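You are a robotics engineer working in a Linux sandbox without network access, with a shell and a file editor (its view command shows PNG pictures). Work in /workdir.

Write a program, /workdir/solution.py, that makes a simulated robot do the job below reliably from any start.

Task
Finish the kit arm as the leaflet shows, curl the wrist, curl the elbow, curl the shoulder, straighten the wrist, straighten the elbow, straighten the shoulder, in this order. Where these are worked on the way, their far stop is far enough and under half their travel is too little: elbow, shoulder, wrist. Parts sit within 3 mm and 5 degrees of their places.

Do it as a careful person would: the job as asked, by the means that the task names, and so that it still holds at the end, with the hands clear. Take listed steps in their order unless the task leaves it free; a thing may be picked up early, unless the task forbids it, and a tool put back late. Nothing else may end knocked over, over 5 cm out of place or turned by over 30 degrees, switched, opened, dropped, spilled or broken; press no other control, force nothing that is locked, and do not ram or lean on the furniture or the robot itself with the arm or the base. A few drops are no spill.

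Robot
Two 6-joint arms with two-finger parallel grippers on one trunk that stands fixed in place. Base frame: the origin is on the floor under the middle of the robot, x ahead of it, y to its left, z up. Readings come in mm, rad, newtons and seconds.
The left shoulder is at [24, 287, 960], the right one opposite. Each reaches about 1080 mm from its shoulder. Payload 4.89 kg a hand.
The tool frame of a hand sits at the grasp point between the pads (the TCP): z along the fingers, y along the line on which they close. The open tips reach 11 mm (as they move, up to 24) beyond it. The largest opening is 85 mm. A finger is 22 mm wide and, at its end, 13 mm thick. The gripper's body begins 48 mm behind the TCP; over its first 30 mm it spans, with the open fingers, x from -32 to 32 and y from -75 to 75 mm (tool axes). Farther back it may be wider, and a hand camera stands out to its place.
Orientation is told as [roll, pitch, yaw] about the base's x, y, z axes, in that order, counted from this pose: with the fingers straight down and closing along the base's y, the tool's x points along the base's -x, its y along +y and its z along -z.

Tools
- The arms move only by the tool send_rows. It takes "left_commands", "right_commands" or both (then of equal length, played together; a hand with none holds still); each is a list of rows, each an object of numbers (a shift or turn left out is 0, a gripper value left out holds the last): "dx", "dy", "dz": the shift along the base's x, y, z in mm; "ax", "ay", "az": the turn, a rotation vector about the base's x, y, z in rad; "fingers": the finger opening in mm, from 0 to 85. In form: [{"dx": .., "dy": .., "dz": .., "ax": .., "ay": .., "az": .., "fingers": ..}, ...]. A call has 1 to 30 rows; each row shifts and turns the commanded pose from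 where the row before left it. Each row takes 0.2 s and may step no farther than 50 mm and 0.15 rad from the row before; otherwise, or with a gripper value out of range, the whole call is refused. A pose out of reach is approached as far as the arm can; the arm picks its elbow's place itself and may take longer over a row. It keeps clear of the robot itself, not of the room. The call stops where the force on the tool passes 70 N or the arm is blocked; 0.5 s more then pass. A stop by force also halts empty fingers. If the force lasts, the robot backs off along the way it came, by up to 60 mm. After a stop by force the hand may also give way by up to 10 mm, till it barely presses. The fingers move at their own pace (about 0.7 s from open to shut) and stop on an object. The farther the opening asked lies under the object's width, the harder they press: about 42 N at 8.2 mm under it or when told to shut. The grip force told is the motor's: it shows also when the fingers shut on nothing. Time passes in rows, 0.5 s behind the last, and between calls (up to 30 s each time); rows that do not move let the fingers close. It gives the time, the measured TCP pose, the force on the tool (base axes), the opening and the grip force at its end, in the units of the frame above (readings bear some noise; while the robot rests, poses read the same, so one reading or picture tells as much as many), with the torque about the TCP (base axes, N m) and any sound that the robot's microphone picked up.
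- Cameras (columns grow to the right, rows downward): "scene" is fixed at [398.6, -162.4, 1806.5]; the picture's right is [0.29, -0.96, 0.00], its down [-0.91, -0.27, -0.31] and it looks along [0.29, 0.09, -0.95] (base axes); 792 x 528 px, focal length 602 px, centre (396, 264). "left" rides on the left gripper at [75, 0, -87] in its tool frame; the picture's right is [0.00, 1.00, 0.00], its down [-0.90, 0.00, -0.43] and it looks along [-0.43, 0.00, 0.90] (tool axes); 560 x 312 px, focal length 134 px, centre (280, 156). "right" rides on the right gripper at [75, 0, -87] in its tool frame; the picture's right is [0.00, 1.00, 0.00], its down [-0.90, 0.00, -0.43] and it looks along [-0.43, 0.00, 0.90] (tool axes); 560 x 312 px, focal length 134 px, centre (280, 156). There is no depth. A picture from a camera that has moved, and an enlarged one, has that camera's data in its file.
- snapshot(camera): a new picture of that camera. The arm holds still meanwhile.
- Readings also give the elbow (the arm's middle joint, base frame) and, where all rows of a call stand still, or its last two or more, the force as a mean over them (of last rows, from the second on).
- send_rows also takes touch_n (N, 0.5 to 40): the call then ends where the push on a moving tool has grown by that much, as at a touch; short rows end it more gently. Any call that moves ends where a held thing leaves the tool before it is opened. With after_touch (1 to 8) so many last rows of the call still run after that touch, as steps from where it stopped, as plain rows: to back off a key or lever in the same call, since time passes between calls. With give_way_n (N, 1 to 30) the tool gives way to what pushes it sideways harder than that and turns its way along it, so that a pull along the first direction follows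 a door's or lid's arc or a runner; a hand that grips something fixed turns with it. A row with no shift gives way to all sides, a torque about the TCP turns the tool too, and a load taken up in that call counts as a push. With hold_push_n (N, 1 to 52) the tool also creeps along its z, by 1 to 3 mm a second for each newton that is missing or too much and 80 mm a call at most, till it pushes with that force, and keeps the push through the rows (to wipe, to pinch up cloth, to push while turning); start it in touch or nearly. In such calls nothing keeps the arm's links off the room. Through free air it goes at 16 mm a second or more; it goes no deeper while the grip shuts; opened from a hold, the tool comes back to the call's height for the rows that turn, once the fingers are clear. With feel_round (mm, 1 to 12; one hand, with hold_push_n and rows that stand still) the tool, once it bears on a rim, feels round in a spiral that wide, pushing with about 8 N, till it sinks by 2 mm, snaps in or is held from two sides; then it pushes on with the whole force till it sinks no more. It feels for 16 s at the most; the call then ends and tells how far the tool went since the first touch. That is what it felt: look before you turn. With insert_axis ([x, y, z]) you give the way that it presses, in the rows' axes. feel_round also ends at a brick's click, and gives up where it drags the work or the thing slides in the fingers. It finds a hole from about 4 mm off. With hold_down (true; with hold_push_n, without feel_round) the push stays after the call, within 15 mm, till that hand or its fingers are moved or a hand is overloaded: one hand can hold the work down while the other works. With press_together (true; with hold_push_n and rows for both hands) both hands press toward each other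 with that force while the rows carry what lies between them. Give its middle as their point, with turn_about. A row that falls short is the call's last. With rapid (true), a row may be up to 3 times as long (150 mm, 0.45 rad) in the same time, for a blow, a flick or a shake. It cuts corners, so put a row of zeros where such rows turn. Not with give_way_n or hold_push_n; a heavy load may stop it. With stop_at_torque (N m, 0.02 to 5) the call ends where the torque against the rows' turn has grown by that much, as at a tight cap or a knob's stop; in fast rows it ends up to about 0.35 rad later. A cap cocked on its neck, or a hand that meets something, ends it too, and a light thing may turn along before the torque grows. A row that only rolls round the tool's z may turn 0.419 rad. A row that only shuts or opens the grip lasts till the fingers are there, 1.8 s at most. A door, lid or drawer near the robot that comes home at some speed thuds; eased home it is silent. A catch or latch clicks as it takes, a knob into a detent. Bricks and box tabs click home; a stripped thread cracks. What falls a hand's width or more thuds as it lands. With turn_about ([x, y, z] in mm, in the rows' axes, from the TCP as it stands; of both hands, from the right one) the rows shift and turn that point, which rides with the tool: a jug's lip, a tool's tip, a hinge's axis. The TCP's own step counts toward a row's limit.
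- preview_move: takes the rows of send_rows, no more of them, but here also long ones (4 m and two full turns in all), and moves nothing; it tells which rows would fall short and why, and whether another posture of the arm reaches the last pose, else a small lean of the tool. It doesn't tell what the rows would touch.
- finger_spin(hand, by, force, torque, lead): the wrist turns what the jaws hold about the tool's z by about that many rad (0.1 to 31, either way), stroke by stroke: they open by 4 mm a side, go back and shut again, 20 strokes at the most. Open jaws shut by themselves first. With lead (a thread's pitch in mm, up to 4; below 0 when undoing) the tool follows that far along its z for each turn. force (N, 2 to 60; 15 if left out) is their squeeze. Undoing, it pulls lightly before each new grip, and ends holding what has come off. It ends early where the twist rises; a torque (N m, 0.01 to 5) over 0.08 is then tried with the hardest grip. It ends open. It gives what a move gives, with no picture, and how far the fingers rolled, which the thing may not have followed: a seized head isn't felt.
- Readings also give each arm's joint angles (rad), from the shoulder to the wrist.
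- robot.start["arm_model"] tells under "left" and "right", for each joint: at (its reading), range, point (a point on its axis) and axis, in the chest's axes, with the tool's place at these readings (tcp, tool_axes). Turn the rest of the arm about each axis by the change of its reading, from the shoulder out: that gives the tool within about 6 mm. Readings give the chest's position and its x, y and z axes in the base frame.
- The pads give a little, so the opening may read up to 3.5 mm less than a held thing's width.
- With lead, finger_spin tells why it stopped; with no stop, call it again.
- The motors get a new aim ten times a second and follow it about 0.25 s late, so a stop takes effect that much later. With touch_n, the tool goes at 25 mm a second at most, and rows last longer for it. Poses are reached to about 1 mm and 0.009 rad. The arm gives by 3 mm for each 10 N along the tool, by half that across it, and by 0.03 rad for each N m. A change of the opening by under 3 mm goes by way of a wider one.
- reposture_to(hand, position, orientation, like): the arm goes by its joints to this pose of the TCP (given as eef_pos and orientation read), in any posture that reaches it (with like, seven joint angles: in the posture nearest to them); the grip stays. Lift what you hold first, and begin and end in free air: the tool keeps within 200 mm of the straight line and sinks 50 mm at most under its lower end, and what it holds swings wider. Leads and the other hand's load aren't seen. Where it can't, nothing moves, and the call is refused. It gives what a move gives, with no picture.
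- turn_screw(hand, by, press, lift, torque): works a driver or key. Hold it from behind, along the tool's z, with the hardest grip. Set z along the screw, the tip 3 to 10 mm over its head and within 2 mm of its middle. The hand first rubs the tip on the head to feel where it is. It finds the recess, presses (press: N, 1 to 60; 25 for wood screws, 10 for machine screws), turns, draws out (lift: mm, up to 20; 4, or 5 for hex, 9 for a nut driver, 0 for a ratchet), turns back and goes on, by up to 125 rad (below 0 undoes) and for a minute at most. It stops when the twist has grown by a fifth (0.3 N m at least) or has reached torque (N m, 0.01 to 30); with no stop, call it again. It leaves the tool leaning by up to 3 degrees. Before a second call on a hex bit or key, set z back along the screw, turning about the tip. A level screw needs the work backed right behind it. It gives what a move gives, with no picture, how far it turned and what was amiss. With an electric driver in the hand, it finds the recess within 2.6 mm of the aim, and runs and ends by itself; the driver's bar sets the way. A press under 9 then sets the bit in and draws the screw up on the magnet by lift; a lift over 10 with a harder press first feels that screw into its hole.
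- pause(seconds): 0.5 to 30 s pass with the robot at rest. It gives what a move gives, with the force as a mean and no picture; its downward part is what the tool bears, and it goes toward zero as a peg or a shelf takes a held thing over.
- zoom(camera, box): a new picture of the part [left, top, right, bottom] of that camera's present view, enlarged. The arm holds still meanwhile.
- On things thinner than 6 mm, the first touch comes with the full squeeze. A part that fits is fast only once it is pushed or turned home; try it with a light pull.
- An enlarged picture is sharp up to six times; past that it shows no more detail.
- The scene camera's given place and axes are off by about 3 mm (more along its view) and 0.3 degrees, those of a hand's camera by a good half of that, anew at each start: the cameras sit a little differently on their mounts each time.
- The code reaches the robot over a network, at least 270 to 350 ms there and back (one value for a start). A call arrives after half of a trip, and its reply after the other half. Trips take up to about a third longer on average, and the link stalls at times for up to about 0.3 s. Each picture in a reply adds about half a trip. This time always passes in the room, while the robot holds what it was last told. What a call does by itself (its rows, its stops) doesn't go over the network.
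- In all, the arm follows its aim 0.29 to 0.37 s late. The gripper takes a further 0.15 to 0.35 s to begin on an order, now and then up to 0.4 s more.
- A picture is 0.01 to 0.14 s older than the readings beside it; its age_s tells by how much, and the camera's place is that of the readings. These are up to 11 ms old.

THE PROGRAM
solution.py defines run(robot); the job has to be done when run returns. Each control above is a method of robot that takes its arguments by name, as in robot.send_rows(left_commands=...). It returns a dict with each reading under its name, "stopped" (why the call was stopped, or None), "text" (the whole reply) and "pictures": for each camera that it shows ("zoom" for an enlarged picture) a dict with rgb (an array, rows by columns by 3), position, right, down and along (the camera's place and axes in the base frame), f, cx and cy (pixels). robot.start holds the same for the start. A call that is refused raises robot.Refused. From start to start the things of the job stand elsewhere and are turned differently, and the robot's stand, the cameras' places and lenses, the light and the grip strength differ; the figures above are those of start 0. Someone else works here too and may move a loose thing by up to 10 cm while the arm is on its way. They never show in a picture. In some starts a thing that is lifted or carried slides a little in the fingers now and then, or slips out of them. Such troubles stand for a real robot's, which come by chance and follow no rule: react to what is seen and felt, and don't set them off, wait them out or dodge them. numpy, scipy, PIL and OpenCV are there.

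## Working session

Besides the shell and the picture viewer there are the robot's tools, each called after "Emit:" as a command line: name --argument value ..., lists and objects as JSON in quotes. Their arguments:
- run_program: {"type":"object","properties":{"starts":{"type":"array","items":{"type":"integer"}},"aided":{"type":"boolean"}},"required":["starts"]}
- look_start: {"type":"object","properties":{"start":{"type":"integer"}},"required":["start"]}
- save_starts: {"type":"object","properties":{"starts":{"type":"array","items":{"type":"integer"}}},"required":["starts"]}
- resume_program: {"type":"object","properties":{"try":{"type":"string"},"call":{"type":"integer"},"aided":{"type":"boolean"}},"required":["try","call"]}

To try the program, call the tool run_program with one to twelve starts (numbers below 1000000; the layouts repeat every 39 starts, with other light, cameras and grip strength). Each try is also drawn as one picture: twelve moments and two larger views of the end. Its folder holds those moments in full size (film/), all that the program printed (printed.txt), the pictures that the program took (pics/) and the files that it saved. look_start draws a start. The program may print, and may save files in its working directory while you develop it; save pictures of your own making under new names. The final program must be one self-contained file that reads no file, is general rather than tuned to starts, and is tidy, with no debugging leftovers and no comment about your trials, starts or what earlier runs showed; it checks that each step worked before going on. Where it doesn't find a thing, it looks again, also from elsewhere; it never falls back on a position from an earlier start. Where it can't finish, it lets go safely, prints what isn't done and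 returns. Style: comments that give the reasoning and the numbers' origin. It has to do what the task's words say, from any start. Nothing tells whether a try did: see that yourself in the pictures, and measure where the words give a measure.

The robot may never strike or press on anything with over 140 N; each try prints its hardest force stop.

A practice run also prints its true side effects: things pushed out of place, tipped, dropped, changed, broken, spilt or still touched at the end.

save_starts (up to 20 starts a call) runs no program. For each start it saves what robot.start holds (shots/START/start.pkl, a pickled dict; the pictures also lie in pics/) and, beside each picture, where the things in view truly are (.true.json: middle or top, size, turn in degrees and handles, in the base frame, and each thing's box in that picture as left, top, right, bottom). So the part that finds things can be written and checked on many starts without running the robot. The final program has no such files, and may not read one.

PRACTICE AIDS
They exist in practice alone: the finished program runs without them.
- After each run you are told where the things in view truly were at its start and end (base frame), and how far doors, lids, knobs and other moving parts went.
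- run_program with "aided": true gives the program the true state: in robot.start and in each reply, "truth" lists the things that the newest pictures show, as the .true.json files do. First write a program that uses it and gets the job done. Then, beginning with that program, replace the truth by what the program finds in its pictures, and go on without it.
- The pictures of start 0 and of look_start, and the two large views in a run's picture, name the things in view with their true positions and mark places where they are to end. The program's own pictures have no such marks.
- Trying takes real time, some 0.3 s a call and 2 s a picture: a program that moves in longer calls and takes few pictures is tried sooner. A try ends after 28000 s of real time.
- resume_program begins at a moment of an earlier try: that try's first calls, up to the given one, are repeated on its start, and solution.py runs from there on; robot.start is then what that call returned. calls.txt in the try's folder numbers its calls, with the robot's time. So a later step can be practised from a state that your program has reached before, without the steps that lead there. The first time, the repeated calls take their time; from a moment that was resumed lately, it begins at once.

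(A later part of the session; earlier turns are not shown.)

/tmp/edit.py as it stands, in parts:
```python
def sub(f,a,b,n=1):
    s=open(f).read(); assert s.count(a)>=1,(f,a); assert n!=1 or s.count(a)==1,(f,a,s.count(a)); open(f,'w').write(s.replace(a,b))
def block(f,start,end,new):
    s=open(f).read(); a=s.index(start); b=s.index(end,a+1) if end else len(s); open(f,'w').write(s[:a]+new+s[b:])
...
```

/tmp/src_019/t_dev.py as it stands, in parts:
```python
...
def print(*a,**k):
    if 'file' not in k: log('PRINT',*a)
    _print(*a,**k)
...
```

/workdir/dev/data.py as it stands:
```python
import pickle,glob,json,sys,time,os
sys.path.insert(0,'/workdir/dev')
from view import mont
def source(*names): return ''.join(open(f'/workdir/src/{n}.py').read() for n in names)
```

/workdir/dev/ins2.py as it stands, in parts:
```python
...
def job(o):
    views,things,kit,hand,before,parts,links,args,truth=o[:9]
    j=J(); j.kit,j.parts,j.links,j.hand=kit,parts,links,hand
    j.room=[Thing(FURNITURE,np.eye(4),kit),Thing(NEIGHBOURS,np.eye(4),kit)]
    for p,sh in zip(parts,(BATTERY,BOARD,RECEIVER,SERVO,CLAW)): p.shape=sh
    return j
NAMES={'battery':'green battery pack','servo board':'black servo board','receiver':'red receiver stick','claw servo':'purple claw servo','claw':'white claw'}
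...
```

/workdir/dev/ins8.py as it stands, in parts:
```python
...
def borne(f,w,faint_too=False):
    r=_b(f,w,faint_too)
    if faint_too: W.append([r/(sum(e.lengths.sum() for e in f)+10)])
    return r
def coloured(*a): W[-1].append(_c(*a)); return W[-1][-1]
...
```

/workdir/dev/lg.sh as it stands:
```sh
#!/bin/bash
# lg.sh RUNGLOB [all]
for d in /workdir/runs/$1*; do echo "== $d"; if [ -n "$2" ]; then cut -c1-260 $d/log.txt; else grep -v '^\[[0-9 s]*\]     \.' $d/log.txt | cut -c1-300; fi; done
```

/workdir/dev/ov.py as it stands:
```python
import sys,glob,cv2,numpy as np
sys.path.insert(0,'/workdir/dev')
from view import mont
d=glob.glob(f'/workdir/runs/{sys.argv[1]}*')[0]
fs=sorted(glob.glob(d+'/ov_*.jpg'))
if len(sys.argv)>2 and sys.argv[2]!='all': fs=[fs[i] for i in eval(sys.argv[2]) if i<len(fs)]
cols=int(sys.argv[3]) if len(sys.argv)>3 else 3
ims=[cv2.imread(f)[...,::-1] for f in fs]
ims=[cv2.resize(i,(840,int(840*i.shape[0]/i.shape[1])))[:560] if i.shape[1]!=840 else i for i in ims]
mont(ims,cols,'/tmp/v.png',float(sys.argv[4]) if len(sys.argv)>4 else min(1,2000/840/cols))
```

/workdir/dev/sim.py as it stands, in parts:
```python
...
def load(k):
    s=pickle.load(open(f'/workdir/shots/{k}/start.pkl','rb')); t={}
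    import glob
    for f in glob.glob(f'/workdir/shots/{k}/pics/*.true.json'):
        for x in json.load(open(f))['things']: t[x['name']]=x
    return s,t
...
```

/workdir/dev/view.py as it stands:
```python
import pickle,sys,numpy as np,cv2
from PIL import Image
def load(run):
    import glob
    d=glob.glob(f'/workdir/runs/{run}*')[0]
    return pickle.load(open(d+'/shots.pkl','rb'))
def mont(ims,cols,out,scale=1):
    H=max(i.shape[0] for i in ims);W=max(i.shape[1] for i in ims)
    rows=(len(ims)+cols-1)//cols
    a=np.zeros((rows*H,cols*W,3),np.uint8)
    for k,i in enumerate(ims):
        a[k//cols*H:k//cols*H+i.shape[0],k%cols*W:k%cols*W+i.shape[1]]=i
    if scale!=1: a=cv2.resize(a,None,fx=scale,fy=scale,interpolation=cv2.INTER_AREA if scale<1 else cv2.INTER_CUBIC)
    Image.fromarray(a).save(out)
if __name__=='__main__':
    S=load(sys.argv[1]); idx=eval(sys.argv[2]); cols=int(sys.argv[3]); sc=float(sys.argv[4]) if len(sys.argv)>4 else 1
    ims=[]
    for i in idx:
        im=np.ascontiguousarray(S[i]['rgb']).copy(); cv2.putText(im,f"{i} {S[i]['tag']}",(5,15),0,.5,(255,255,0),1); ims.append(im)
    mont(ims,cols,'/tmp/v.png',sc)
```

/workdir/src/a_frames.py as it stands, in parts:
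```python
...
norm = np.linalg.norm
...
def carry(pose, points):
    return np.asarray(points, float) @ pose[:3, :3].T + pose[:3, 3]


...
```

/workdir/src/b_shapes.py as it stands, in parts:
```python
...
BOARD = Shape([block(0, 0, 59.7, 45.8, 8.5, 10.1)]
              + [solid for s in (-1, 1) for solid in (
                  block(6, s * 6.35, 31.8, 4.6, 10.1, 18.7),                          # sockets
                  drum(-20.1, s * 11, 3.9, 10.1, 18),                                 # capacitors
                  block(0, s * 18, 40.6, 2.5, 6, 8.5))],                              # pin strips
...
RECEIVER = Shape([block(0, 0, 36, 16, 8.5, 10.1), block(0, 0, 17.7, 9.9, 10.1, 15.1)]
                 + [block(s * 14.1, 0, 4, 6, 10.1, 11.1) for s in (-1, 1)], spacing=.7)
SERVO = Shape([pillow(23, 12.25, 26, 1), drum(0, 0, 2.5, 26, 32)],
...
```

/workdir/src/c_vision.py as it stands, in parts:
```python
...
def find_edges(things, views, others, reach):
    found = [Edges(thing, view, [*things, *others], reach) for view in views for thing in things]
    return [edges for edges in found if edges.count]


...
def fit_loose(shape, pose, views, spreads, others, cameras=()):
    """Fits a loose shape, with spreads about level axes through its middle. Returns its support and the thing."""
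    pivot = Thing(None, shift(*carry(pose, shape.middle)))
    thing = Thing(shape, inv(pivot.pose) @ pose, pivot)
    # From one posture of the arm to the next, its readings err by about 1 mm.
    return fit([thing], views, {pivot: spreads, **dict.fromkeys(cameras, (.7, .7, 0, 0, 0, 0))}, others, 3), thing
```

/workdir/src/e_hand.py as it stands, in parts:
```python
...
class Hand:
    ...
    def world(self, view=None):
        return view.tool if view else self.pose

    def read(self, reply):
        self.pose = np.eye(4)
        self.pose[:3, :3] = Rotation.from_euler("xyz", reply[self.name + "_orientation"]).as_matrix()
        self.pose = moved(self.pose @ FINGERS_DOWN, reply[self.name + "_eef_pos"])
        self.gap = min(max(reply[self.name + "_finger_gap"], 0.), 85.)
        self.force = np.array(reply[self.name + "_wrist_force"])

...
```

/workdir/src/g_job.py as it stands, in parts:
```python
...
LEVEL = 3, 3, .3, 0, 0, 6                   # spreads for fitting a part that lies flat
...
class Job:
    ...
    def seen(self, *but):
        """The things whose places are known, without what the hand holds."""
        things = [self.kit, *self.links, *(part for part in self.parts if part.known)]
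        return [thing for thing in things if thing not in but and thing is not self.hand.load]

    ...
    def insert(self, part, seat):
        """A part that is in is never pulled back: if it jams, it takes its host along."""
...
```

View /tmp/v.png

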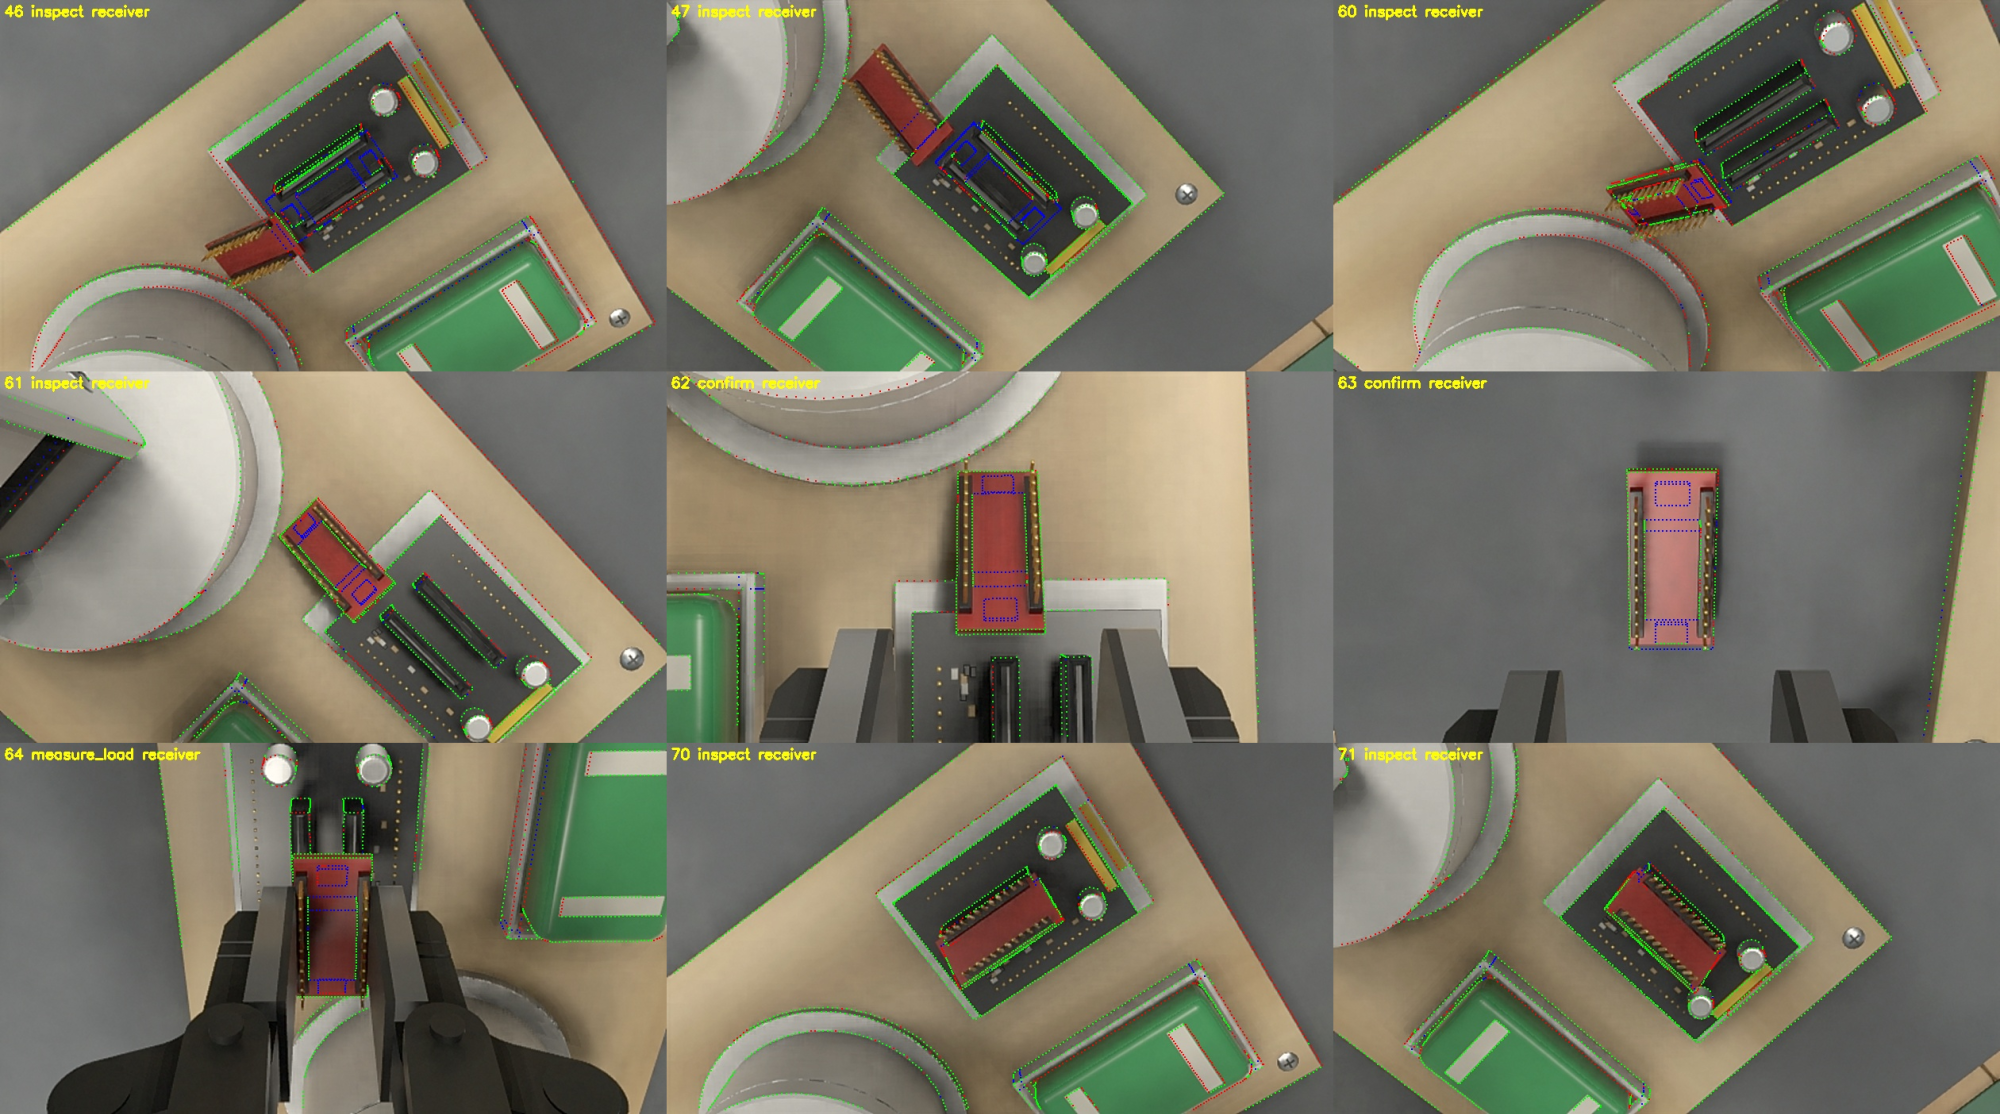

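```bash
cd /workdir; dev/lg.sh 020_start88 | grep -v 'search\|free_hand\|locate\|changed_areas' | cut -c1-170 | tail -42; python dev/ov.py 020_start88 "[126,127,128,129,130,131]" 3
```

```text
[474 1360s] plan claw servo ->  right w23/35 t[20, 70] h-2.5/-7 REGRIP  cpu 1
[476 1371s] confirm claw servo ->  True err [0.7 0.4 0.2] yaw -0.7 tilt 90/90 share 0.12 ov139-139 cpu 1
[476 1371s] PRINT the claw servo looks different each time
[480 1380s] measure_arm ->  angles -0.1/0.0 0.1/0.0 -0.1/0.0 share 0.82 ov140-141 cpu 2
[480 1380s] plan claw servo ->  right w23/35 t[60, 30] h7.9/9 REGRIP  cpu 2
[482 1388s] confirm claw servo ->  True err [0.4 5.2 0.4] yaw 1.1 tilt 90/90 share 0.71 ov142-142 cpu 3
[482 1388s] plan claw servo ->  right w23/35 t[20, 70] h-2.5/-7 REGRIP  cpu 1
[484 1399s] confirm claw servo ->  True err [0.5 0.7 0.2] yaw -0.7 tilt 90/90 share 0.12 ov143-143 cpu 1
[484 1399s] plan claw servo ->  right w23/35 t[60, 30] h7.9/9 REGRIP  cpu 2
[486 1408s] confirm claw servo ->  True err [-0.1  4.   0.4] yaw 0.5 tilt 90/90 share 0.34 ov144-144 cpu 2
[486 1408s] plan claw servo ->  right w23/35 t[20, 70] h-2.5/-7 REGRIP  cpu 1
[488 1418s] confirm claw servo ->  True err [0.4 0.6 0.3] yaw -0.5 tilt 90/90 share 0.10 ov145-145 cpu 1
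[488 1418s] plan claw servo ->  right w23/35 t[60, 30] h7.9/9 REGRIP  cpu 2
[490 1428s] confirm claw servo ->  True err [0.3 2.8 0.4] yaw 0.7 tilt 90/90 share 0.49 ov146-146 cpu 2
[490 1428s] PRINT the claw servo looks different each time
[493 1434s] measure_arm ->  angles -0.1/0.0 -0.1/0.0 0.6/0.0 share 0.81 ov147-148 cpu 1
[493 1434s] plan claw servo ->  right w23/35 t[20, 70] h-2.5/-7 REGRIP  cpu 1
[495 1442s] confirm claw servo ->  True err [0.2 0.8 0.3] yaw -0.5 tilt 90/90 share 0.15 ov149-149 cpu 1
[495 1442s] plan claw servo ->  right w23/35 t[60, 30] h7.9/9 REGRIP  cpu 2
[497 1451s] confirm claw servo ->  True err [0.2 5.  0.3] yaw 0.8 tilt 90/90 share 0.50 ov150-150 cpu 2
[497 1451s] plan claw servo ->  right w23/35 t[20, 70] h-2.5/-7 REGRIP  cpu 1
[499 1461s] confirm claw servo ->  True err [0.4 0.6 0.2] yaw -0.6 tilt 90/90 share 0.12 ov151-151 cpu 1
[499 1461s] plan claw servo ->  right w23/35 t[60, 30] h7.9/9 REGRIP  cpu 2
[501 1471s] confirm claw servo ->  True err [0.1 5.4 0.3] yaw 0.9 tilt 90/90 share 0.47 ov152-152 cpu 2
[501 1471s] plan claw servo ->  right w23/35 t[20, 70] h-2.5/-7 REGRIP  cpu 1
[503 1481s] confirm claw servo ->  True err [0.7 0.6 0.2] yaw -0.4 tilt 90/90 share 0.12 ov153-153 cpu 1
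[503 1481s] PRINT the claw servo looks different each time
[507 1491s] measure_arm ->  angles -0.1/0.0 0.0/0.0 0.0/0.0 share 0.83 ov154-155 cpu 2
[507 1491s] plan claw servo ->  right w23/35 t[60, 30] h7.9/9 REGRIP  cpu 2
[509 1498s] confirm claw servo ->  True err [0.2 5.3 0.4] yaw 0.9 tilt 90/90 share 0.68 ov156-156 cpu 2
[509 1498s] plan claw servo ->  right w23/35 t[20, 70] h-2.5/-7 REGRIP  cpu 1
[511 1508s] confirm claw servo ->  True err [0.4 0.9 0.3] yaw -0.5 tilt 90/90 share 0.14 ov157-157 cpu 1
[511 1508s] plan claw servo ->  right w23/35 t[60, 30] h7.9/9 REGRIP  cpu 2
[513 1518s] confirm claw servo ->  True err [0.3 4.5 0.5] yaw -0.6 tilt 90/90 share 0.77 ov158-158 cpu 2
[513 1518s] plan claw servo ->  right w23/35 t[20, 70] h-2.5/-7 REGRIP  cpu 1
[515 1528s] confirm claw servo ->  True err [0.3 0.8 0.4] yaw -0.6 tilt 90/90 share 0.13 ov159-159 cpu 1
[515 1528s] plan claw servo ->  right w23/35 t[60, 30] h7.9/9 REGRIP  cpu 2
[517 1537s] confirm claw servo ->  True err [-0.2  5.2  0.4] yaw 0.5 tilt 90/90 share 0.69 ov160-160 cpu 2
[517 1537s] PRINT the claw servo looks different each time
[517 1537s] PRINT stopped: the kit could not be finished
[518 1544s] PRINT not done: fit the claw servo, fit the claw, curl the wrist, curl the elbow, curl the shoulder, straighten the wrist, straighten the elbow, straighten th
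[518 1544s] real 2466 cpu 676
```

View /tmp/v.png

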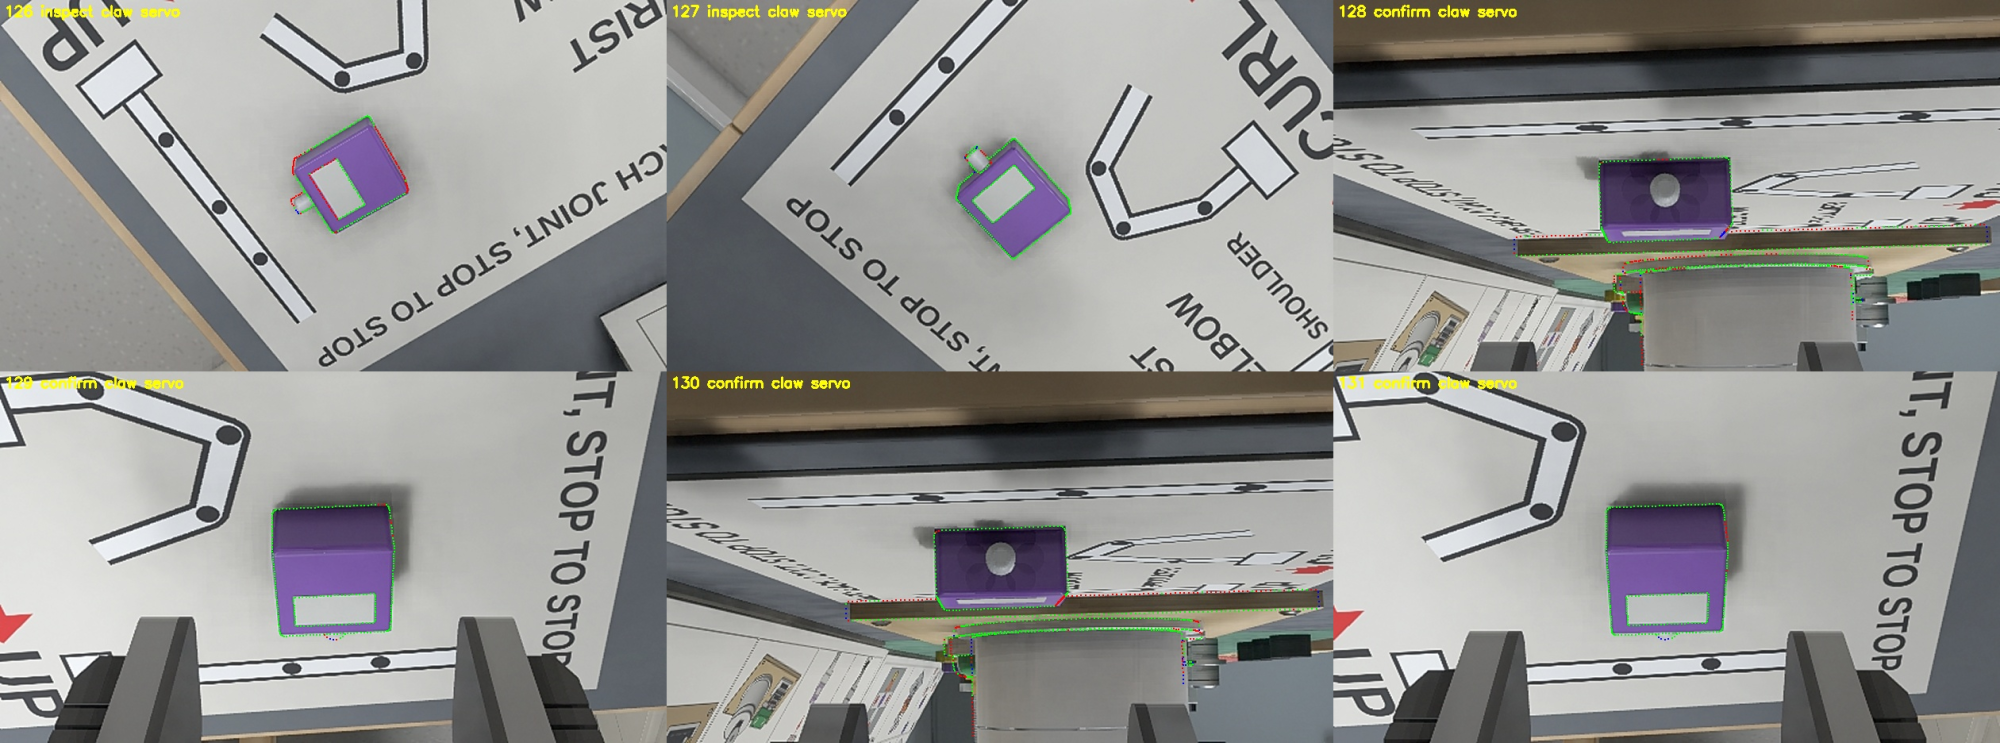

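```bash
cd /workdir; cat dev/snap.py dev/ins2.py dev/ins0.py dev/ins8.py; ls runs/0{17,18,19,20}*/snap_*confirm.pkl | wc -l; df -h /workdir | tail -1
```

```text
import pickle,sys,glob,time,warnings
warnings.simplefilter('ignore')
sys.path.insert(0,'/workdir/dev')
from data import source
from view import mont
exec(source('a_frames','b_shapes','c_vision','c2_scan','d_arm','e_hand','f_plan','g_job'))
class Un(pickle.Unpickler):
    def persistent_load(s,k):
        return None if k in('robot','list','lens','smooth') else globals()[k]
def load(f):
    o=Un(open(f,'rb')).load()
    for v in o[0]: v.smooth=cv2.GaussianBlur(255*(v.rgb.astype(np.float32)/255)**.8,(0,0),.7)
    return o
def fmt(T): return ' '.join(f'{v:.1f}' for v in T[:3,3])+' | '+' '.join(f'{v:.2f}' for v in Rotation.from_matrix(T[:3,:3]).as_rotvec(degrees=True))
def overlay(view,things,tag='',w=840):
    im=(255*(view.rgb/255.)**.7).astype(np.uint8); k=w/im.shape[1]; im=cv2.resize(im,None,fx=k,fy=k,interpolation=cv2.INTER_CUBIC)
    for t in things:
        e=Edges(t,view,list(things),.4)
        if not e.count: continue
        for q,o,wt in zip(view.project(e.points)[0],e.offsets,e.trust):
            x,y=(q*k).astype(int); im[y:y+2,x:x+2]=(0,255,0) if abs(o)<max(1,.3*e.scale) and wt>.2 else (255,0,0) if wt>.2 else (0,0,255)
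    cv2.putText(im,tag,(5,20),0,.6,(255,255,0),2)
    return im
import json,os
def old_load(f):
    """snapshots whose views were not stored"""
    d=os.path.dirname(f); n=int(os.path.basename(f).split('_')[1])
    views,things,kit,hand=Un(open(f,'rb')).load()
    zs=[int(l.split()[0]) for l in open(d+'/calls.txt') if 'zoom' in l]; fs=sorted(glob.glob(d+'/pics/*zoom.png'))
    sel=[p for z,p in zip(zs,fs) if z<=n][-len(views):]; out=[]; p0=hand.pose
    for p in sel:
        j=json.load(open(p[:-3]+'json')); j['rgb']=cv2.imread(p)[...,::-1].copy()
        hand.pose=Camera.told_place(j)@inv(hand.camera.told); out.append(View(j,hand.camera))
    hand.pose=p0
    return out,things,kit,hand
# stage 1: cache the scan guesses of both views
exec(open('/workdir/dev/snap.py').read())
class J(Job):
    def __init__(s): pass
def job(o):
    views,things,kit,hand,before,parts,links,args,truth=o[:9]
    j=J(); j.kit,j.parts,j.links,j.hand=kit,parts,links,hand
    j.room=[Thing(FURNITURE,np.eye(4),kit),Thing(NEIGHBOURS,np.eye(4),kit)]
    for p,sh in zip(parts,(BATTERY,BOARD,RECEIVER,SERVO,CLAW)): p.shape=sh
    return j
NAMES={'battery':'green battery pack','servo board':'black servo board','receiver':'red receiver stick','claw servo':'purple claw servo','claw':'white claw'}
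def cases():
    rows=pickle.load(open('/tmp/ins_rows.pkl','rb')); out=[]; seen={}
    for r in rows:
        if r[2]!=2: continue
        o=Un(open(r[0],'rb')).load(); key=(r[0].split('/')[3],r[1],tuple((np.array(o[7][1])/15).round()))
        seen[key]=seen.get(key,0)+1
        if seen[key]<=(2 if r[3]<40 else 1): out.append(r)
    return out
if __name__=='__main__':
    k=int(sys.argv[1]); rows=cases(); print(len(rows),sum(r[3]<40 for r in rows),flush=True)
    os.makedirs('/tmp/ins',exist_ok=True)
    for r in rows[k::2]:
        o=load(r[0]); j=job(o); part,place=o[7][:2]; floor=o[7][2] if len(o[7])>2 else 0.; part.known=False
        g=[]; t=time.time()
        for vi,view in enumerate(o[0]):
            for ri,rest in enumerate(part.rests(30)):
                for n,(score,pose) in enumerate(scan([view],j.kit.pose@shift(z=floor),around(place,20),part.shape,[rest],part.colour,j.seen(part))[:3]):
                    g.append((vi,ri,n,score,pose))
        pickle.dump((r,g),open('/tmp/ins/'+r[0][14:-12].replace('/','_')+'.pkl','wb'))
    print('t',time.time()-t)
exec(open('/workdir/dev/snap.py').read())
NAMES={'battery':'green battery pack','servo board':'black servo board','receiver':'red receiver stick','claw servo':'purple claw servo','claw':'white claw'}
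rows=[]
for f in sorted(glob.glob('/workdir/runs/01[789]_*/snap_*_inspect.pkl')):
    try: o=load(f)
    except Exception as e: print(f,repr(e)); continue
    views,things,kit,hand,before,parts,links,args,truth=o[:9]
    p=args[0]; t=truth.get(NAMES[p.name]); spot=carry(kit.pose,args[1])
    d=norm(np.array(t['centre'])-spot) if t else 999
    rows.append((f,p.name,len(views),round(d),t and t.get('tilt'),p.known,[v.camera.name[0] for v in views]))
pickle.dump(rows,open('/tmp/ins_rows.pkl','wb'))
import collections
print(collections.Counter((r[1],r[3]<35,r[5]) for r in rows))
print(collections.Counter((r[2],''.join(r[6])) for r in rows))
for r in rows:
    if (r[3]<35)!=r[5]: print(r[0][14:-12],*r[1:6])
print(t)
ARGS=__import__('sys').argv[1:]; __name__='x'
exec(open('/workdir/dev/ins2.py').read())
class R: pass
_b,_c=borne,coloured; W=[]
def borne(f,w,faint_too=False):
    r=_b(f,w,faint_too)
    if faint_too: W.append([r/(sum(e.lengths.sum() for e in f)+10)])
    return r
def coloured(*a): W[-1].append(_c(*a)); return W[-1][-1]
_w=J.weigh
def weigh(s,*a):
    r=_w(s,*a); W[-1]=(r[0],W[-1][0],max(W[-1][1:]),r[2]); return r
J.weigh=weigh
SEL={l.split()[0] for f in ("/tmp/i80_a.txt","/tmp/i81_a.txt") for l in open(f) if int(l.split()[5])>0}
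for r in [r for r in cases() if r[0][16:-12].replace("start","").replace("snap_","") in SEL][int(ARGS[0])::2]:
    o=load(r[0]); j=job(o); part=o[7][0]; part.known=False; t=o[8].get(NAMES[part.name]); it=iter(o[0]); cam=R(); cam.look=lambda *a:next(it)
    j.stand_before=lambda *a,**k:cam; W.clear(); t0=time.time()
    ok=j.inspect(*o[7]); w,p,col,T=max(W,key=lambda x:x[0]); err=carry(T,part.shape.middle)-t['centre']; tilt=math.degrees(math.acos(np.clip(T[2,2],-1,1)))
    good=norm(err[:2])<4 and abs(err[2])<5 and abs(tilt-t['tilt'])<9
    print(r[0][16:-12].replace('start','').replace('snap_',''),part.name[-5:].strip(),r[3],'good' if good else 'bad',ok,f'{w:.0f} {p:.2f} {col:.2f} {tilt:.0f}/{t["tilt"]}',err.round().astype(int),f'{time.time()-t0:.0f}s',flush=True)
367
/dev/vda        252G  8.4G   73G  11% /
```

```bash
cd /workdir; dev/lg.sh 020_start97 | grep -v 'search\|free_hand\|locate\|changed_areas' | cut -c1-170 | tail -48 | head -40
```

```text
[324 832s] measure_arm ->  angles 0.1/-0.0 0.1/-0.0 -0.2/-0.0 share 0.82 ov95-96 cpu 1
[326 838s] check_seat claw servo left ->  False at 0.1 -1.5 -0.3 | 2.0 1.1 0.2 err [-3.8 -3.5 -3.2] yaw -0.9 tilt 3/15 ev 0.50 share 0.30 ov97-97 cpu 0
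[330 845s] inspect claw servo ->  False err [-4.2 -3.3 -3.2] yaw -0.8 tilt 3/15 col 0.81 share 0.43 ov98-99 cpu 12
[350 882s] inspect claw servo ->  False err [-4.2 -3.3 -3.2] yaw -0.8 tilt 3/15 col 0.00 share 0.39 ov106-107 cpu 8
[354 899s] inspect claw servo ->  False err [-4.2 -3.3 -3.2] yaw -0.8 tilt 3/15 col 0.95 share 0.25 ov108-109 cpu 8
[358 915s] inspect claw servo ->  False err [-4.2 -3.3 -3.2] yaw -0.8 tilt 3/15 col 0.00 share 0.35 ov110-111 cpu 9
[367 942s] inspect claw servo ->  False err [-4.2 -3.3 -3.2] yaw -0.8 tilt 3/15 col 0.03 share 0.46 ov112-113 cpu 13
[371 963s] inspect claw servo ->  False err [-4.2 -3.3 -3.2] yaw -0.8 tilt 3/15 col 0.05 share 0.36 ov114-115 cpu 9
[410 1015s] PRINT the claw servo is not to be seen
[413 1036s] measure_arm ->  angles -0.0/-0.0 -0.0/-0.0 -0.1/-0.0 share 0.83 ov122-123 cpu 1
[415 1041s] check_seat claw servo left ->  False at 0.1 -1.9 -0.3 | 0.2 1.0 0.6 err [-4.1 -3.5 -3.2] yaw -0.6 tilt 2/15 ev 0.50 share 0.27 ov124-124 cpu 0
[419 1048s] inspect claw servo ->  False err [-4.1 -3.4 -3.2] yaw -0.4 tilt 2/15 col 0.11 share 0.38 ov125-126 cpu 12
[439 1086s] inspect claw servo ->  False err [-4.1 -3.4 -3.2] yaw -0.4 tilt 2/15 col 0.00 share 0.57 ov133-134 cpu 10
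[443 1104s] inspect claw servo ->  False err [-4.1 -3.4 -3.2] yaw -0.4 tilt 2/15 col 0.68 share 0.18 ov135-136 cpu 8
[447 1121s] inspect claw servo ->  False err [-4.1 -3.4 -3.2] yaw -0.4 tilt 2/15 col 0.00 share 0.23 ov137-138 cpu 10
[456 1148s] inspect claw servo ->  False err [-4.1 -3.4 -3.2] yaw -0.4 tilt 2/15 col 0.03 share 0.43 ov139-140 cpu 13
[460 1169s] inspect claw servo ->  False err [-4.1 -3.4 -3.2] yaw -0.4 tilt 2/15 col 0.05 share 0.35 ov141-142 cpu 10
[464 1188s] inspect claw servo ->  False err [-4.1 -3.4 -3.2] yaw -0.4 tilt 2/15 col 0.03 share 0.27 ov143-144 cpu 14
[503 1244s] PRINT the claw servo is not to be seen
[506 1263s] measure_arm ->  angles 0.0/-0.0 0.1/-0.0 -0.2/-0.0 share 0.82 ov151-152 cpu 1
[508 1268s] check_seat claw servo left ->  False at 0.2 -1.5 -0.4 | 1.8 0.8 0.4 err [-3.9 -3.6 -3.2] yaw -0.6 tilt 2/15 ev 0.50 share 0.29 ov153-153 cpu 0
[512 1275s] inspect claw servo ->  False err [-4.2 -3.5 -3.2] yaw -0.6 tilt 2/15 col 0.62 share 0.33 ov154-155 cpu 12
[532 1312s] inspect claw servo ->  False err [-4.2 -3.5 -3.2] yaw -0.6 tilt 2/15 col 0.00 share 0.40 ov162-163 cpu 9
[536 1331s] inspect claw servo ->  False err [-4.2 -3.5 -3.2] yaw -0.6 tilt 2/15 col 0.93 share 0.21 ov164-165 cpu 9
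[540 1348s] inspect claw servo ->  False err [-4.2 -3.5 -3.2] yaw -0.6 tilt 2/15 col 0.00 share 0.22 ov166-167 cpu 10
[549 1377s] inspect claw servo ->  False err [-4.2 -3.5 -3.2] yaw -0.6 tilt 2/15 col 0.00 share 0.26 ov168-169 cpu 12
[553 1400s] inspect claw servo ->  False err [-4.2 -3.5 -3.2] yaw -0.6 tilt 2/15 col 0.02 share 0.36 ov170-171 cpu 14
[557 1422s] inspect claw servo ->  False err [-4.2 -3.5 -3.2] yaw -0.6 tilt 2/15 col 0.03 share 0.32 ov172-173 cpu 13
[596 1474s] PRINT the claw servo is not to be seen
[599 1493s] measure_arm ->  angles -0.1/-0.0 0.1/-0.0 -0.3/-0.0 share 0.83 ov180-181 cpu 1
[601 1498s] check_seat claw servo left ->  False at 0.3 -1.6 -0.4 | 1.8 1.0 0.1 err [-3.9 -3.7 -3.2] yaw -1.0 tilt 2/15 ev 0.50 share 0.27 ov182-182 cpu 0
[605 1505s] inspect claw servo ->  True err [0.7 0.7 1.6] yaw 3.3 tilt 3/15 col 0.75 share 0.43 ov183-184 cpu 14
[605 1505s] push_home claw servo ->  catches 2  cpu 0
[605 1505s] plan claw servo -> FAIL Trouble('there is no way to grip the claw servo')   cpu 6
[605 1505s] PRINT there is no way to grip the claw servo
[608 1529s] measure_arm ->  angles -0.1/-0.0 0.1/-0.0 -0.2/-0.0 share 0.82 ov185-186 cpu 1
[610 1534s] check_seat claw servo left ->  False at -0.2 -1.8 -0.2 | 1.0 1.8 0.3 err [-3.6 -3.6 -3.1] yaw -0.8 tilt 2/15 ev 0.50 share 0.29 ov187-187 cpu 0
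[614 1541s] inspect claw servo ->  False err [-4.3 -3.  -3.1] yaw -0.7 tilt 2/15 col 0.49 share 0.38 ov188-189 cpu 12
[634 1578s] inspect claw servo ->  False err [-4.3 -3.  -3.1] yaw -0.7 tilt 2/15 col 0.00 share 0.46 ov196-197 cpu 10
[638 1597s] inspect claw servo ->  False err [-4.3 -3.  -3.1] yaw -0.7 tilt 2/15 col 0.80 share 0.21 ov198-199 cpu 9
```

```bash
cd /workdir; python dev/ov.py 020_start97 "[95,96,97,98,99,183,184]" 4
```

```text
(no output)
```

View /tmp/v.png

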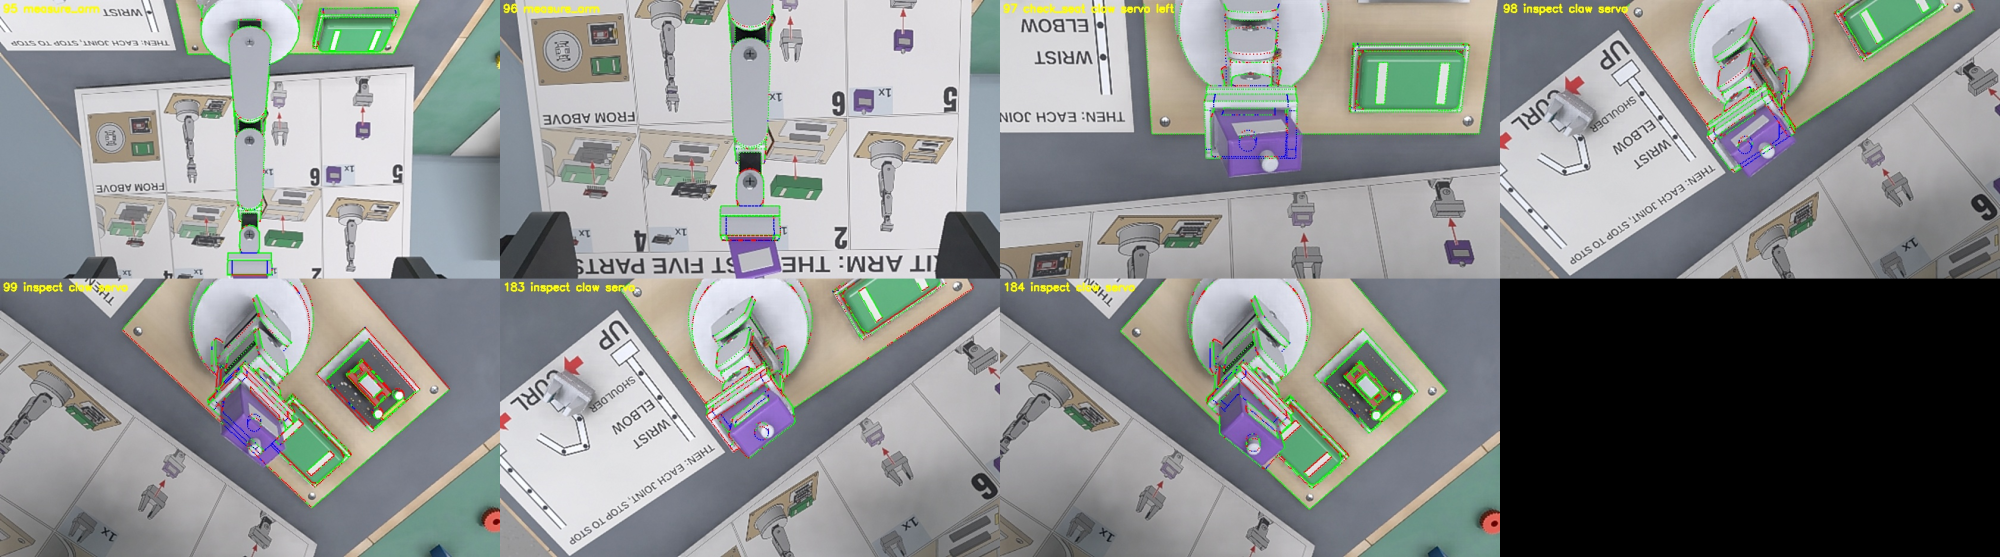

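```bash
cd /workdir; rm -rf /tmp/src_020; cp -r src /tmp/src_020; cat dev/edit.py; cat > /tmp/e1.py <<'EOF'
import sys; sys.path.insert(0,'/workdir/dev')
from edit import *
sub(B,'''                 + [block(s * 14.1, 0, 4, 6, 10.1, 11.1) for s in (-1, 1)], spacing=.7)''',
'''                 + [solid for s in (-1, 1) for solid in (
                     block(s * 14.1, 0, 4, 6, 10.1, 11.1),                            # buttons
                     block(0, s * 6.35, 30.5, 2.5, 6, 8.5))], spacing=.7)             # pin strips''')
EOF
python /tmp/e1.py
cat > dev/cf1.py <<'EOF'
ARGS=__import__('sys').argv[1:]; __name__='x'
exec(open('/workdir/dev/ins2.py').read())
def state(o):
    j=job(o)
    for x,p,par in o[4]: x.pose,x.parent=p,par
    return j
def measure(j,part,match,views):
    others=j.seen(part); found=find_edges([match],views,others,.4); L=sum(e.lengths.sum() for e in found)+10
    return borne(found,.3)/L, borne(found,.3,True)/L, L, max(coloured(match,part.colour,v,others) for v in views)
def err(part,T,t):
    e=carry(T,part.shape.middle)-t['centre']; tilt=math.degrees(math.acos(np.clip(T[2,2],-1,1)))
    return norm(e[:2]),e[2],tilt-t['tilt']
rows=[]
for f in sorted(glob.glob('/workdir/runs/0[12][0789]_*/snap_*_confirm.pkl'))[int(ARGS[0])::2]:
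    try: o=load(f)
    except Exception as e: continue
    part=o[7][0]; t=o[8].get(NAMES[part.name])
    if not t: continue
    was,wasT=part.known,part.world(); j=state(o); part.known=True; view=o[0][-1]; T0=part.world(); t0=time.time()
    s,m=fit_loose(part.shape,T0,[view],LEVEL,j.seen(part))
    s2,m2=fit_loose(part.shape,T0,[view],(1.5,1.5,1,3,3,3),j.seen(part))
    rows.append(dict(f=f[14:-12],name=part.name,was=was,ewas=err(part,wasT,t),e0=err(part,T0,t),e1=err(part,m.world(),t),m1=measure(j,part,m,[view]),e2=err(part,m2.world(),t),m2=measure(j,part,m2,[view]),tilt=t['tilt'],size=norm(part.shape.size)))
pickle.dump(rows,open(f'/tmp/cf{ARGS[0]}.pkl','wb'))
EOF
export OMP_NUM_THREADS=1 OPENBLAS_NUM_THREADS=1; (time python dev/cf1.py 0) 2>&1 | tail -4 & python dev/cf1.py 1; wait
cat > /tmp/a.py <<'EOF'
import pickle,numpy as np
R=pickle.load(open('/tmp/cf0.pkl','rb'))+pickle.load(open('/tmp/cf1.pkl','rb'))
good=lambda e:e[0]<3 and abs(e[1])<4 and abs(e[2])<9
for n in sorted({r['name'] for r in R}):
    G=[r for r in R if r['name']==n and good(r['e0'])]; B=[r for r in R if r['name']==n and not good(r['e0'])]
    print(n,len(G),len(B),'old rejects',sum(not r['was'] for r in G),'old bad',sum(r['was'] and not good(r['ewas']) for r in G),'new bad',sum(not good(r['e1']) for r in G))
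    q=lambda v:np.percentile(v,[0,5,50]).round(2)
    print('   share',q([r['m1'][0] for r in G]),'faint',q([r['m1'][1] for r in G]),'w/size',q([(r['m1'][1]-.4)*r['m1'][2]/r['size'] for r in G]),'col',q([r['m1'][3] for r in G]))
    print('   xy err old/new/new2',*[np.percentile([r[k][0] for r in G],[50,90,100]).round(1) for k in('ewas','e1','e2')])
    for r in B: print('   B',r['f'][2:].replace('start','').replace('snap_',''),r['was'],np.round(r['e0']),np.round(r['e1']),np.round(r['m1'],2))
EOF
python /tmp/a.py
```

```text
def sub(f,a,b,n=1):
    s=open(f).read(); assert s.count(a)>=1,(f,a); assert n!=1 or s.count(a)==1,(f,a,s.count(a)); open(f,'w').write(s.replace(a,b))
def block(f,start,end,new):
    s=open(f).read(); a=s.index(start); b=s.index(end,a+1) if end else len(s); open(f,'w').write(s[:a]+new+s[b:])
A='/workdir/src/a_frames.py'; B='/workdir/src/b_shapes.py'; C='/workdir/src/c_vision.py'; S='/workdir/src/c2_scan.py'; D='/workdir/src/d_arm.py'
H='/workdir/src/e_hand.py'; G='/workdir/src/g_job.py'; P='/workdir/src/f_plan.py'; T='/workdir/src/t_dev.py'

real	0m44.460s
user	0m41.978s
sys	0m1.959s
battery 57 3 old rejects 0 old bad 0 new bad 0
   share [0.56 0.61 0.72] faint [0.73 0.8  0.93] w/size [1.22 1.55 2.47] col [0.52 0.6  0.69]
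   xy err old/new/new2 [0.7 1.1 1.9] [0.7 1.1 1.9] [0.7 1.3 1.9]
   B 9_50/023 False [30. -0.  0.] [32. -0.  0.] [8.0000e-02 1.0000e-01 3.6849e+02 1.6000e-01]
   B 9_52/076 False [  1.  12. -48.] [  4.  12. -48.] [1.2000e-01 2.1000e-01 3.7672e+02 3.7000e-01]
   B 7_15/192 True [ 6.  0. 10.] [ 8.  0. 10.] [  0.44   0.51 363.83   0.64]
claw 47 3 old rejects 1 old bad 2 new bad 2
   share [0.39 0.55 0.63] faint [0.51 0.69 0.76] w/size [0.97 2.59 3.26] col [0.   0.   0.14]
   xy err old/new/new2 [0.9 1.8 3.4] [0.9 1.8 3.4] [1.2 2.2 4. ]
   B 7_11/151 True [ 3. -0.  0.] [ 1. -1.  0.] [  0.6    0.78 565.19   0.  ]
   B 7_15/690 False [240.  16.  77.] [241.  16.  77.] [2.0000e-01 2.6000e-01 2.9788e+02 4.6000e-01]
   B 9_50/324 False [27. -1.  0.] [28. -1.  0.] [7.0000e-02 1.0000e-01 5.7998e+02 0.0000e+00]
claw servo 67 28 old rejects 0 old bad 21 new bad 3
   share [0.48 0.53 0.72] faint [0.6  0.75 0.89] w/size [1.41 1.93 2.74] col [0.68 0.72 0.87]
   xy err old/new/new2 [1.  7.5 8.4] [0.8 2.2 6.8] [0.7 1.5 5.7]
   B 7_10/279 True [277. 752. -90.] [276. 752. -90.] [  0.65   0.91 227.3    0.  ]
   B 7_10/332 True [276. 750. -89.] [275. 750. -89.] [  0.71   0.94 226.77   0.  ]
   B 7_10/463 True [278. 752. -90.] [276. 752. -90.] [  0.62   0.89 226.25   0.  ]
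   B 7_15/425 True [ 3. -2.  0.] [ 3. -2.  0.] [  0.52   0.8  226.25   0.95]
   B 7_4/158 True [ 3. -6.  2.] [ 3. -5.  2.] [  0.49   0.64 227.3    0.96]
   B 0_52/387 True [ 8. -1. -0.] [ 7. -1. -0.] [  0.66   0.86 190.04   0.81]
   B 0_88/456 True [6. 0. 0.] [6. 0. 0.] [  0.57   0.63 294.42   0.85]
   B 0_88/461 True [6. 0. 0.] [6. 0. 0.] [  0.57   0.61 294.42   0.84]
   B 0_88/468 True [6. 0. 0.] [7. 0. 0.] [  0.52   0.57 294.42   0.84]
   B 0_88/472 True [4. 0. 0.] [6. 0. 0.] [  0.59   0.65 294.42   0.84]
   B 0_88/476 True [5. 0. 0.] [6. 0. 0.] [  0.55   0.6  294.42   0.84]
   B 0_88/484 True [5. 0. 0.] [7. 0. 0.] [  0.57   0.64 294.42   0.83]
   B 0_88/488 True [4. 0. 0.] [7. 0. 0.] [  0.53   0.61 294.42   0.82]
   B 0_88/499 True [5. 0. 0.] [6. 0. 0.] [  0.59   0.64 294.42   0.82]
   B 0_88/503 True [5. 0. 0.] [7. 0. 0.] [  0.54   0.59 294.42   0.84]
   B 0_88/511 True [5. 0. 0.] [7. 0. 0.] [  0.54   0.59 294.42   0.83]
   B 0_88/515 True [4. 1. 0.] [7. 0. 0.] [  0.58   0.64 294.83   0.84]
   B 7_10/200 True [486. 750. -88.] [486. 750. -88.] [  0.62   0.78 293.34   0.  ]
   B 7_10/281 True [276. 752. -90.] [277. 752. -90.] [  0.71   0.89 226.25   0.  ]
   B 7_10/395 True [278. 751. -89.] [276. 751. -89.] [  0.7    0.91 226.25   0.  ]
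   B 7_10/528 True [277. 751. -90.] [275. 751. -90.] [  0.71   0.95 226.77   0.  ]
   B 0_52/482 True [ 8. -0.  0.] [ 6. -0.  0.] [  0.6    0.77 141.28   0.88]
   B 0_53/201 True [ 8. -0.  0.] [ 7. -0.  0.] [  0.71   0.84 190.04   0.83]
   B 0_53/252 True [ 8. -0. -0.] [ 6. -0. -0.] [  0.63   0.74 222.7    0.82]
   B 0_53/256 True [ 8.  0. -0.] [ 7.  0. -0.] [  0.62   0.69 222.7    0.8 ]
   B 0_53/264 True [ 8.  0. -0.] [ 6.  0. -0.] [  0.63   0.73 222.7    0.81]
   B 0_53/268 True [ 7.  0. -0.] [ 6.  0. -0.] [  0.59   0.69 221.84   0.87]
   B 0_53/272 True [ 8.  0. -0.] [ 6.  0. -0.] [  0.59   0.68 222.17   0.87]
receiver 62 16 old rejects 1 old bad 1 new bad 1
   share [0.57 0.62 0.75] faint [0.71 0.78 0.89] w/size [3.06 3.31 4.33] col [0.72 0.83 0.96]
   xy err old/new/new2 [1.  1.6 3.5] [0.9 1.7 3.5] [1.  1.7 3.8]
   B 7_15/248 True [ 3. -1.  1.] [ 3. -1.  1.] [  0.69   0.94 351.29   0.95]
   B 7_7/096 False [69. -3.  2.] [71. -3.  2.] [2.0000e-02 2.0000e-02 4.3178e+02 0.0000e+00]
   B 9_40/153 False [  1.   4. 178.] [  2.   4. 178.] [3.5000e-01 4.3000e-01 4.6121e+02 6.4000e-01]
   B 9_40/261 True [327. -18. 145.] [327. -18. 145.] [1.8000e-01 2.0000e-01 3.7532e+02 1.5000e-01]
   B 9_40/266 False [326. -18. 145.] [329. -18. 145.] [  0.29   0.31 144.82   0.  ]
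   B 9_55/363 False [ 3.  4. 11.] [ 1.  4. 11.] [  0.43   0.54 373.29   0.69]
   B 0_40/194 True [   2.   -3. -120.] [   2.   -3. -120.] [  0.54   0.64 364.71   0.89]
   B 0_40/243 False [   0.   -3. -149.] [   1.   -3. -149.] [4.3000e-01 5.3000e-01 4.3279e+02 6.6000e-01]
   B 0_40/254 False [  3.   0. -22.] [  2.  -0. -22.] [  0.51   0.62 493.65   0.66]
   B 0_40/285 False [   1.   -5. -153.] [   1.   -5. -153.] [3.3000e-01 4.2000e-01 4.3178e+02 7.7000e-01]
   B 9_40/259 True [331. -17. 145.] [328. -17. 145.] [1.5000e-01 1.6000e-01 1.3729e+02 2.0000e-02]
   B 9_40/263 True [331. -18. 145.] [328. -17. 145.] [1.9000e-01 2.1000e-01 1.3729e+02 3.0000e-02]
   B 9_41/133 False [66.  1.  2.] [66.  1.  2.] [  0.     0.   373.29   0.  ]
   B 0_40/206 True [   1.   -1. -180.] [   0.   -1. -180.] [  0.46   0.54 373.29   0.71]
   B 0_40/252 True [  0.   0. -22.] [  1.   0. -22.] [3.100e-01 3.500e-01 4.906e+02 9.500e-01]
   B 0_40/293 False [ 1.  3. 27.] [ 2.  3. 27.] [  0.49   0.54 488.54   0.62]
servo board 73 11 old rejects 0 old bad 3 new bad 2
   share [0.34 0.45 0.67] faint [0.4  0.61 0.83] w/size [0.03 1.56 3.37] col [0.56 0.67 0.89]
   xy err old/new/new2 [0.7 2.6 5.4] [0.7 2.2 3.7] [0.7 2.2 3.7]
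   B 7_0/058 True [4. 0. 0.] [4. 0. 0.] [  0.65   0.79 606.81   0.85]
   B 7_0/075 True [3. 2. 1.] [3. 2. 1.] [5.4000e-01 7.3000e-01 6.1291e+02 9.8000e-01]
   B 9_44/055 False [54. -0.  0.] [53. -0.  0.] [3.0000e-02 4.0000e-02 6.1291e+02 8.2000e-01]
   B 9_48/367 True [3. 1. 0.] [1. 0. 0.] [5.1000e-01 7.0000e-01 6.1291e+02 9.4000e-01]
   B 0_81/177 False [21. -0.  0.] [23. -0.  0.] [1.4000e-01 1.7000e-01 6.1291e+02 8.0000e-01]
   B 0_86/075 False [120.   6. 180.] [122.   6. 180.] [2.5000e-01 2.9000e-01 4.1508e+02 1.0000e-02]
   B 0_95/043 False [86. -0.  0.] [86. -0.  0.] [  0.     0.   612.91   0.97]
   B 0_97/143 True [ 5. -0.  0.] [ 4. -0.  0.] [1.3000e-01 1.5000e-01 6.8365e+02 9.6000e-01]
   B 0_40/075 False [ 75.  16. 179.] [ 74.  16. 179.] [3.800e-01 4.200e-01 5.475e+02 1.100e-01]
   B 0_97/094 True [5. 0. 0.] [5. 0. 0.] [  0.77   0.93 683.65   0.83]
   B 0_97/145 True [5. 0. 0.] [5. 0. 0.] [  0.7    0.87 683.65   0.9 ]
```

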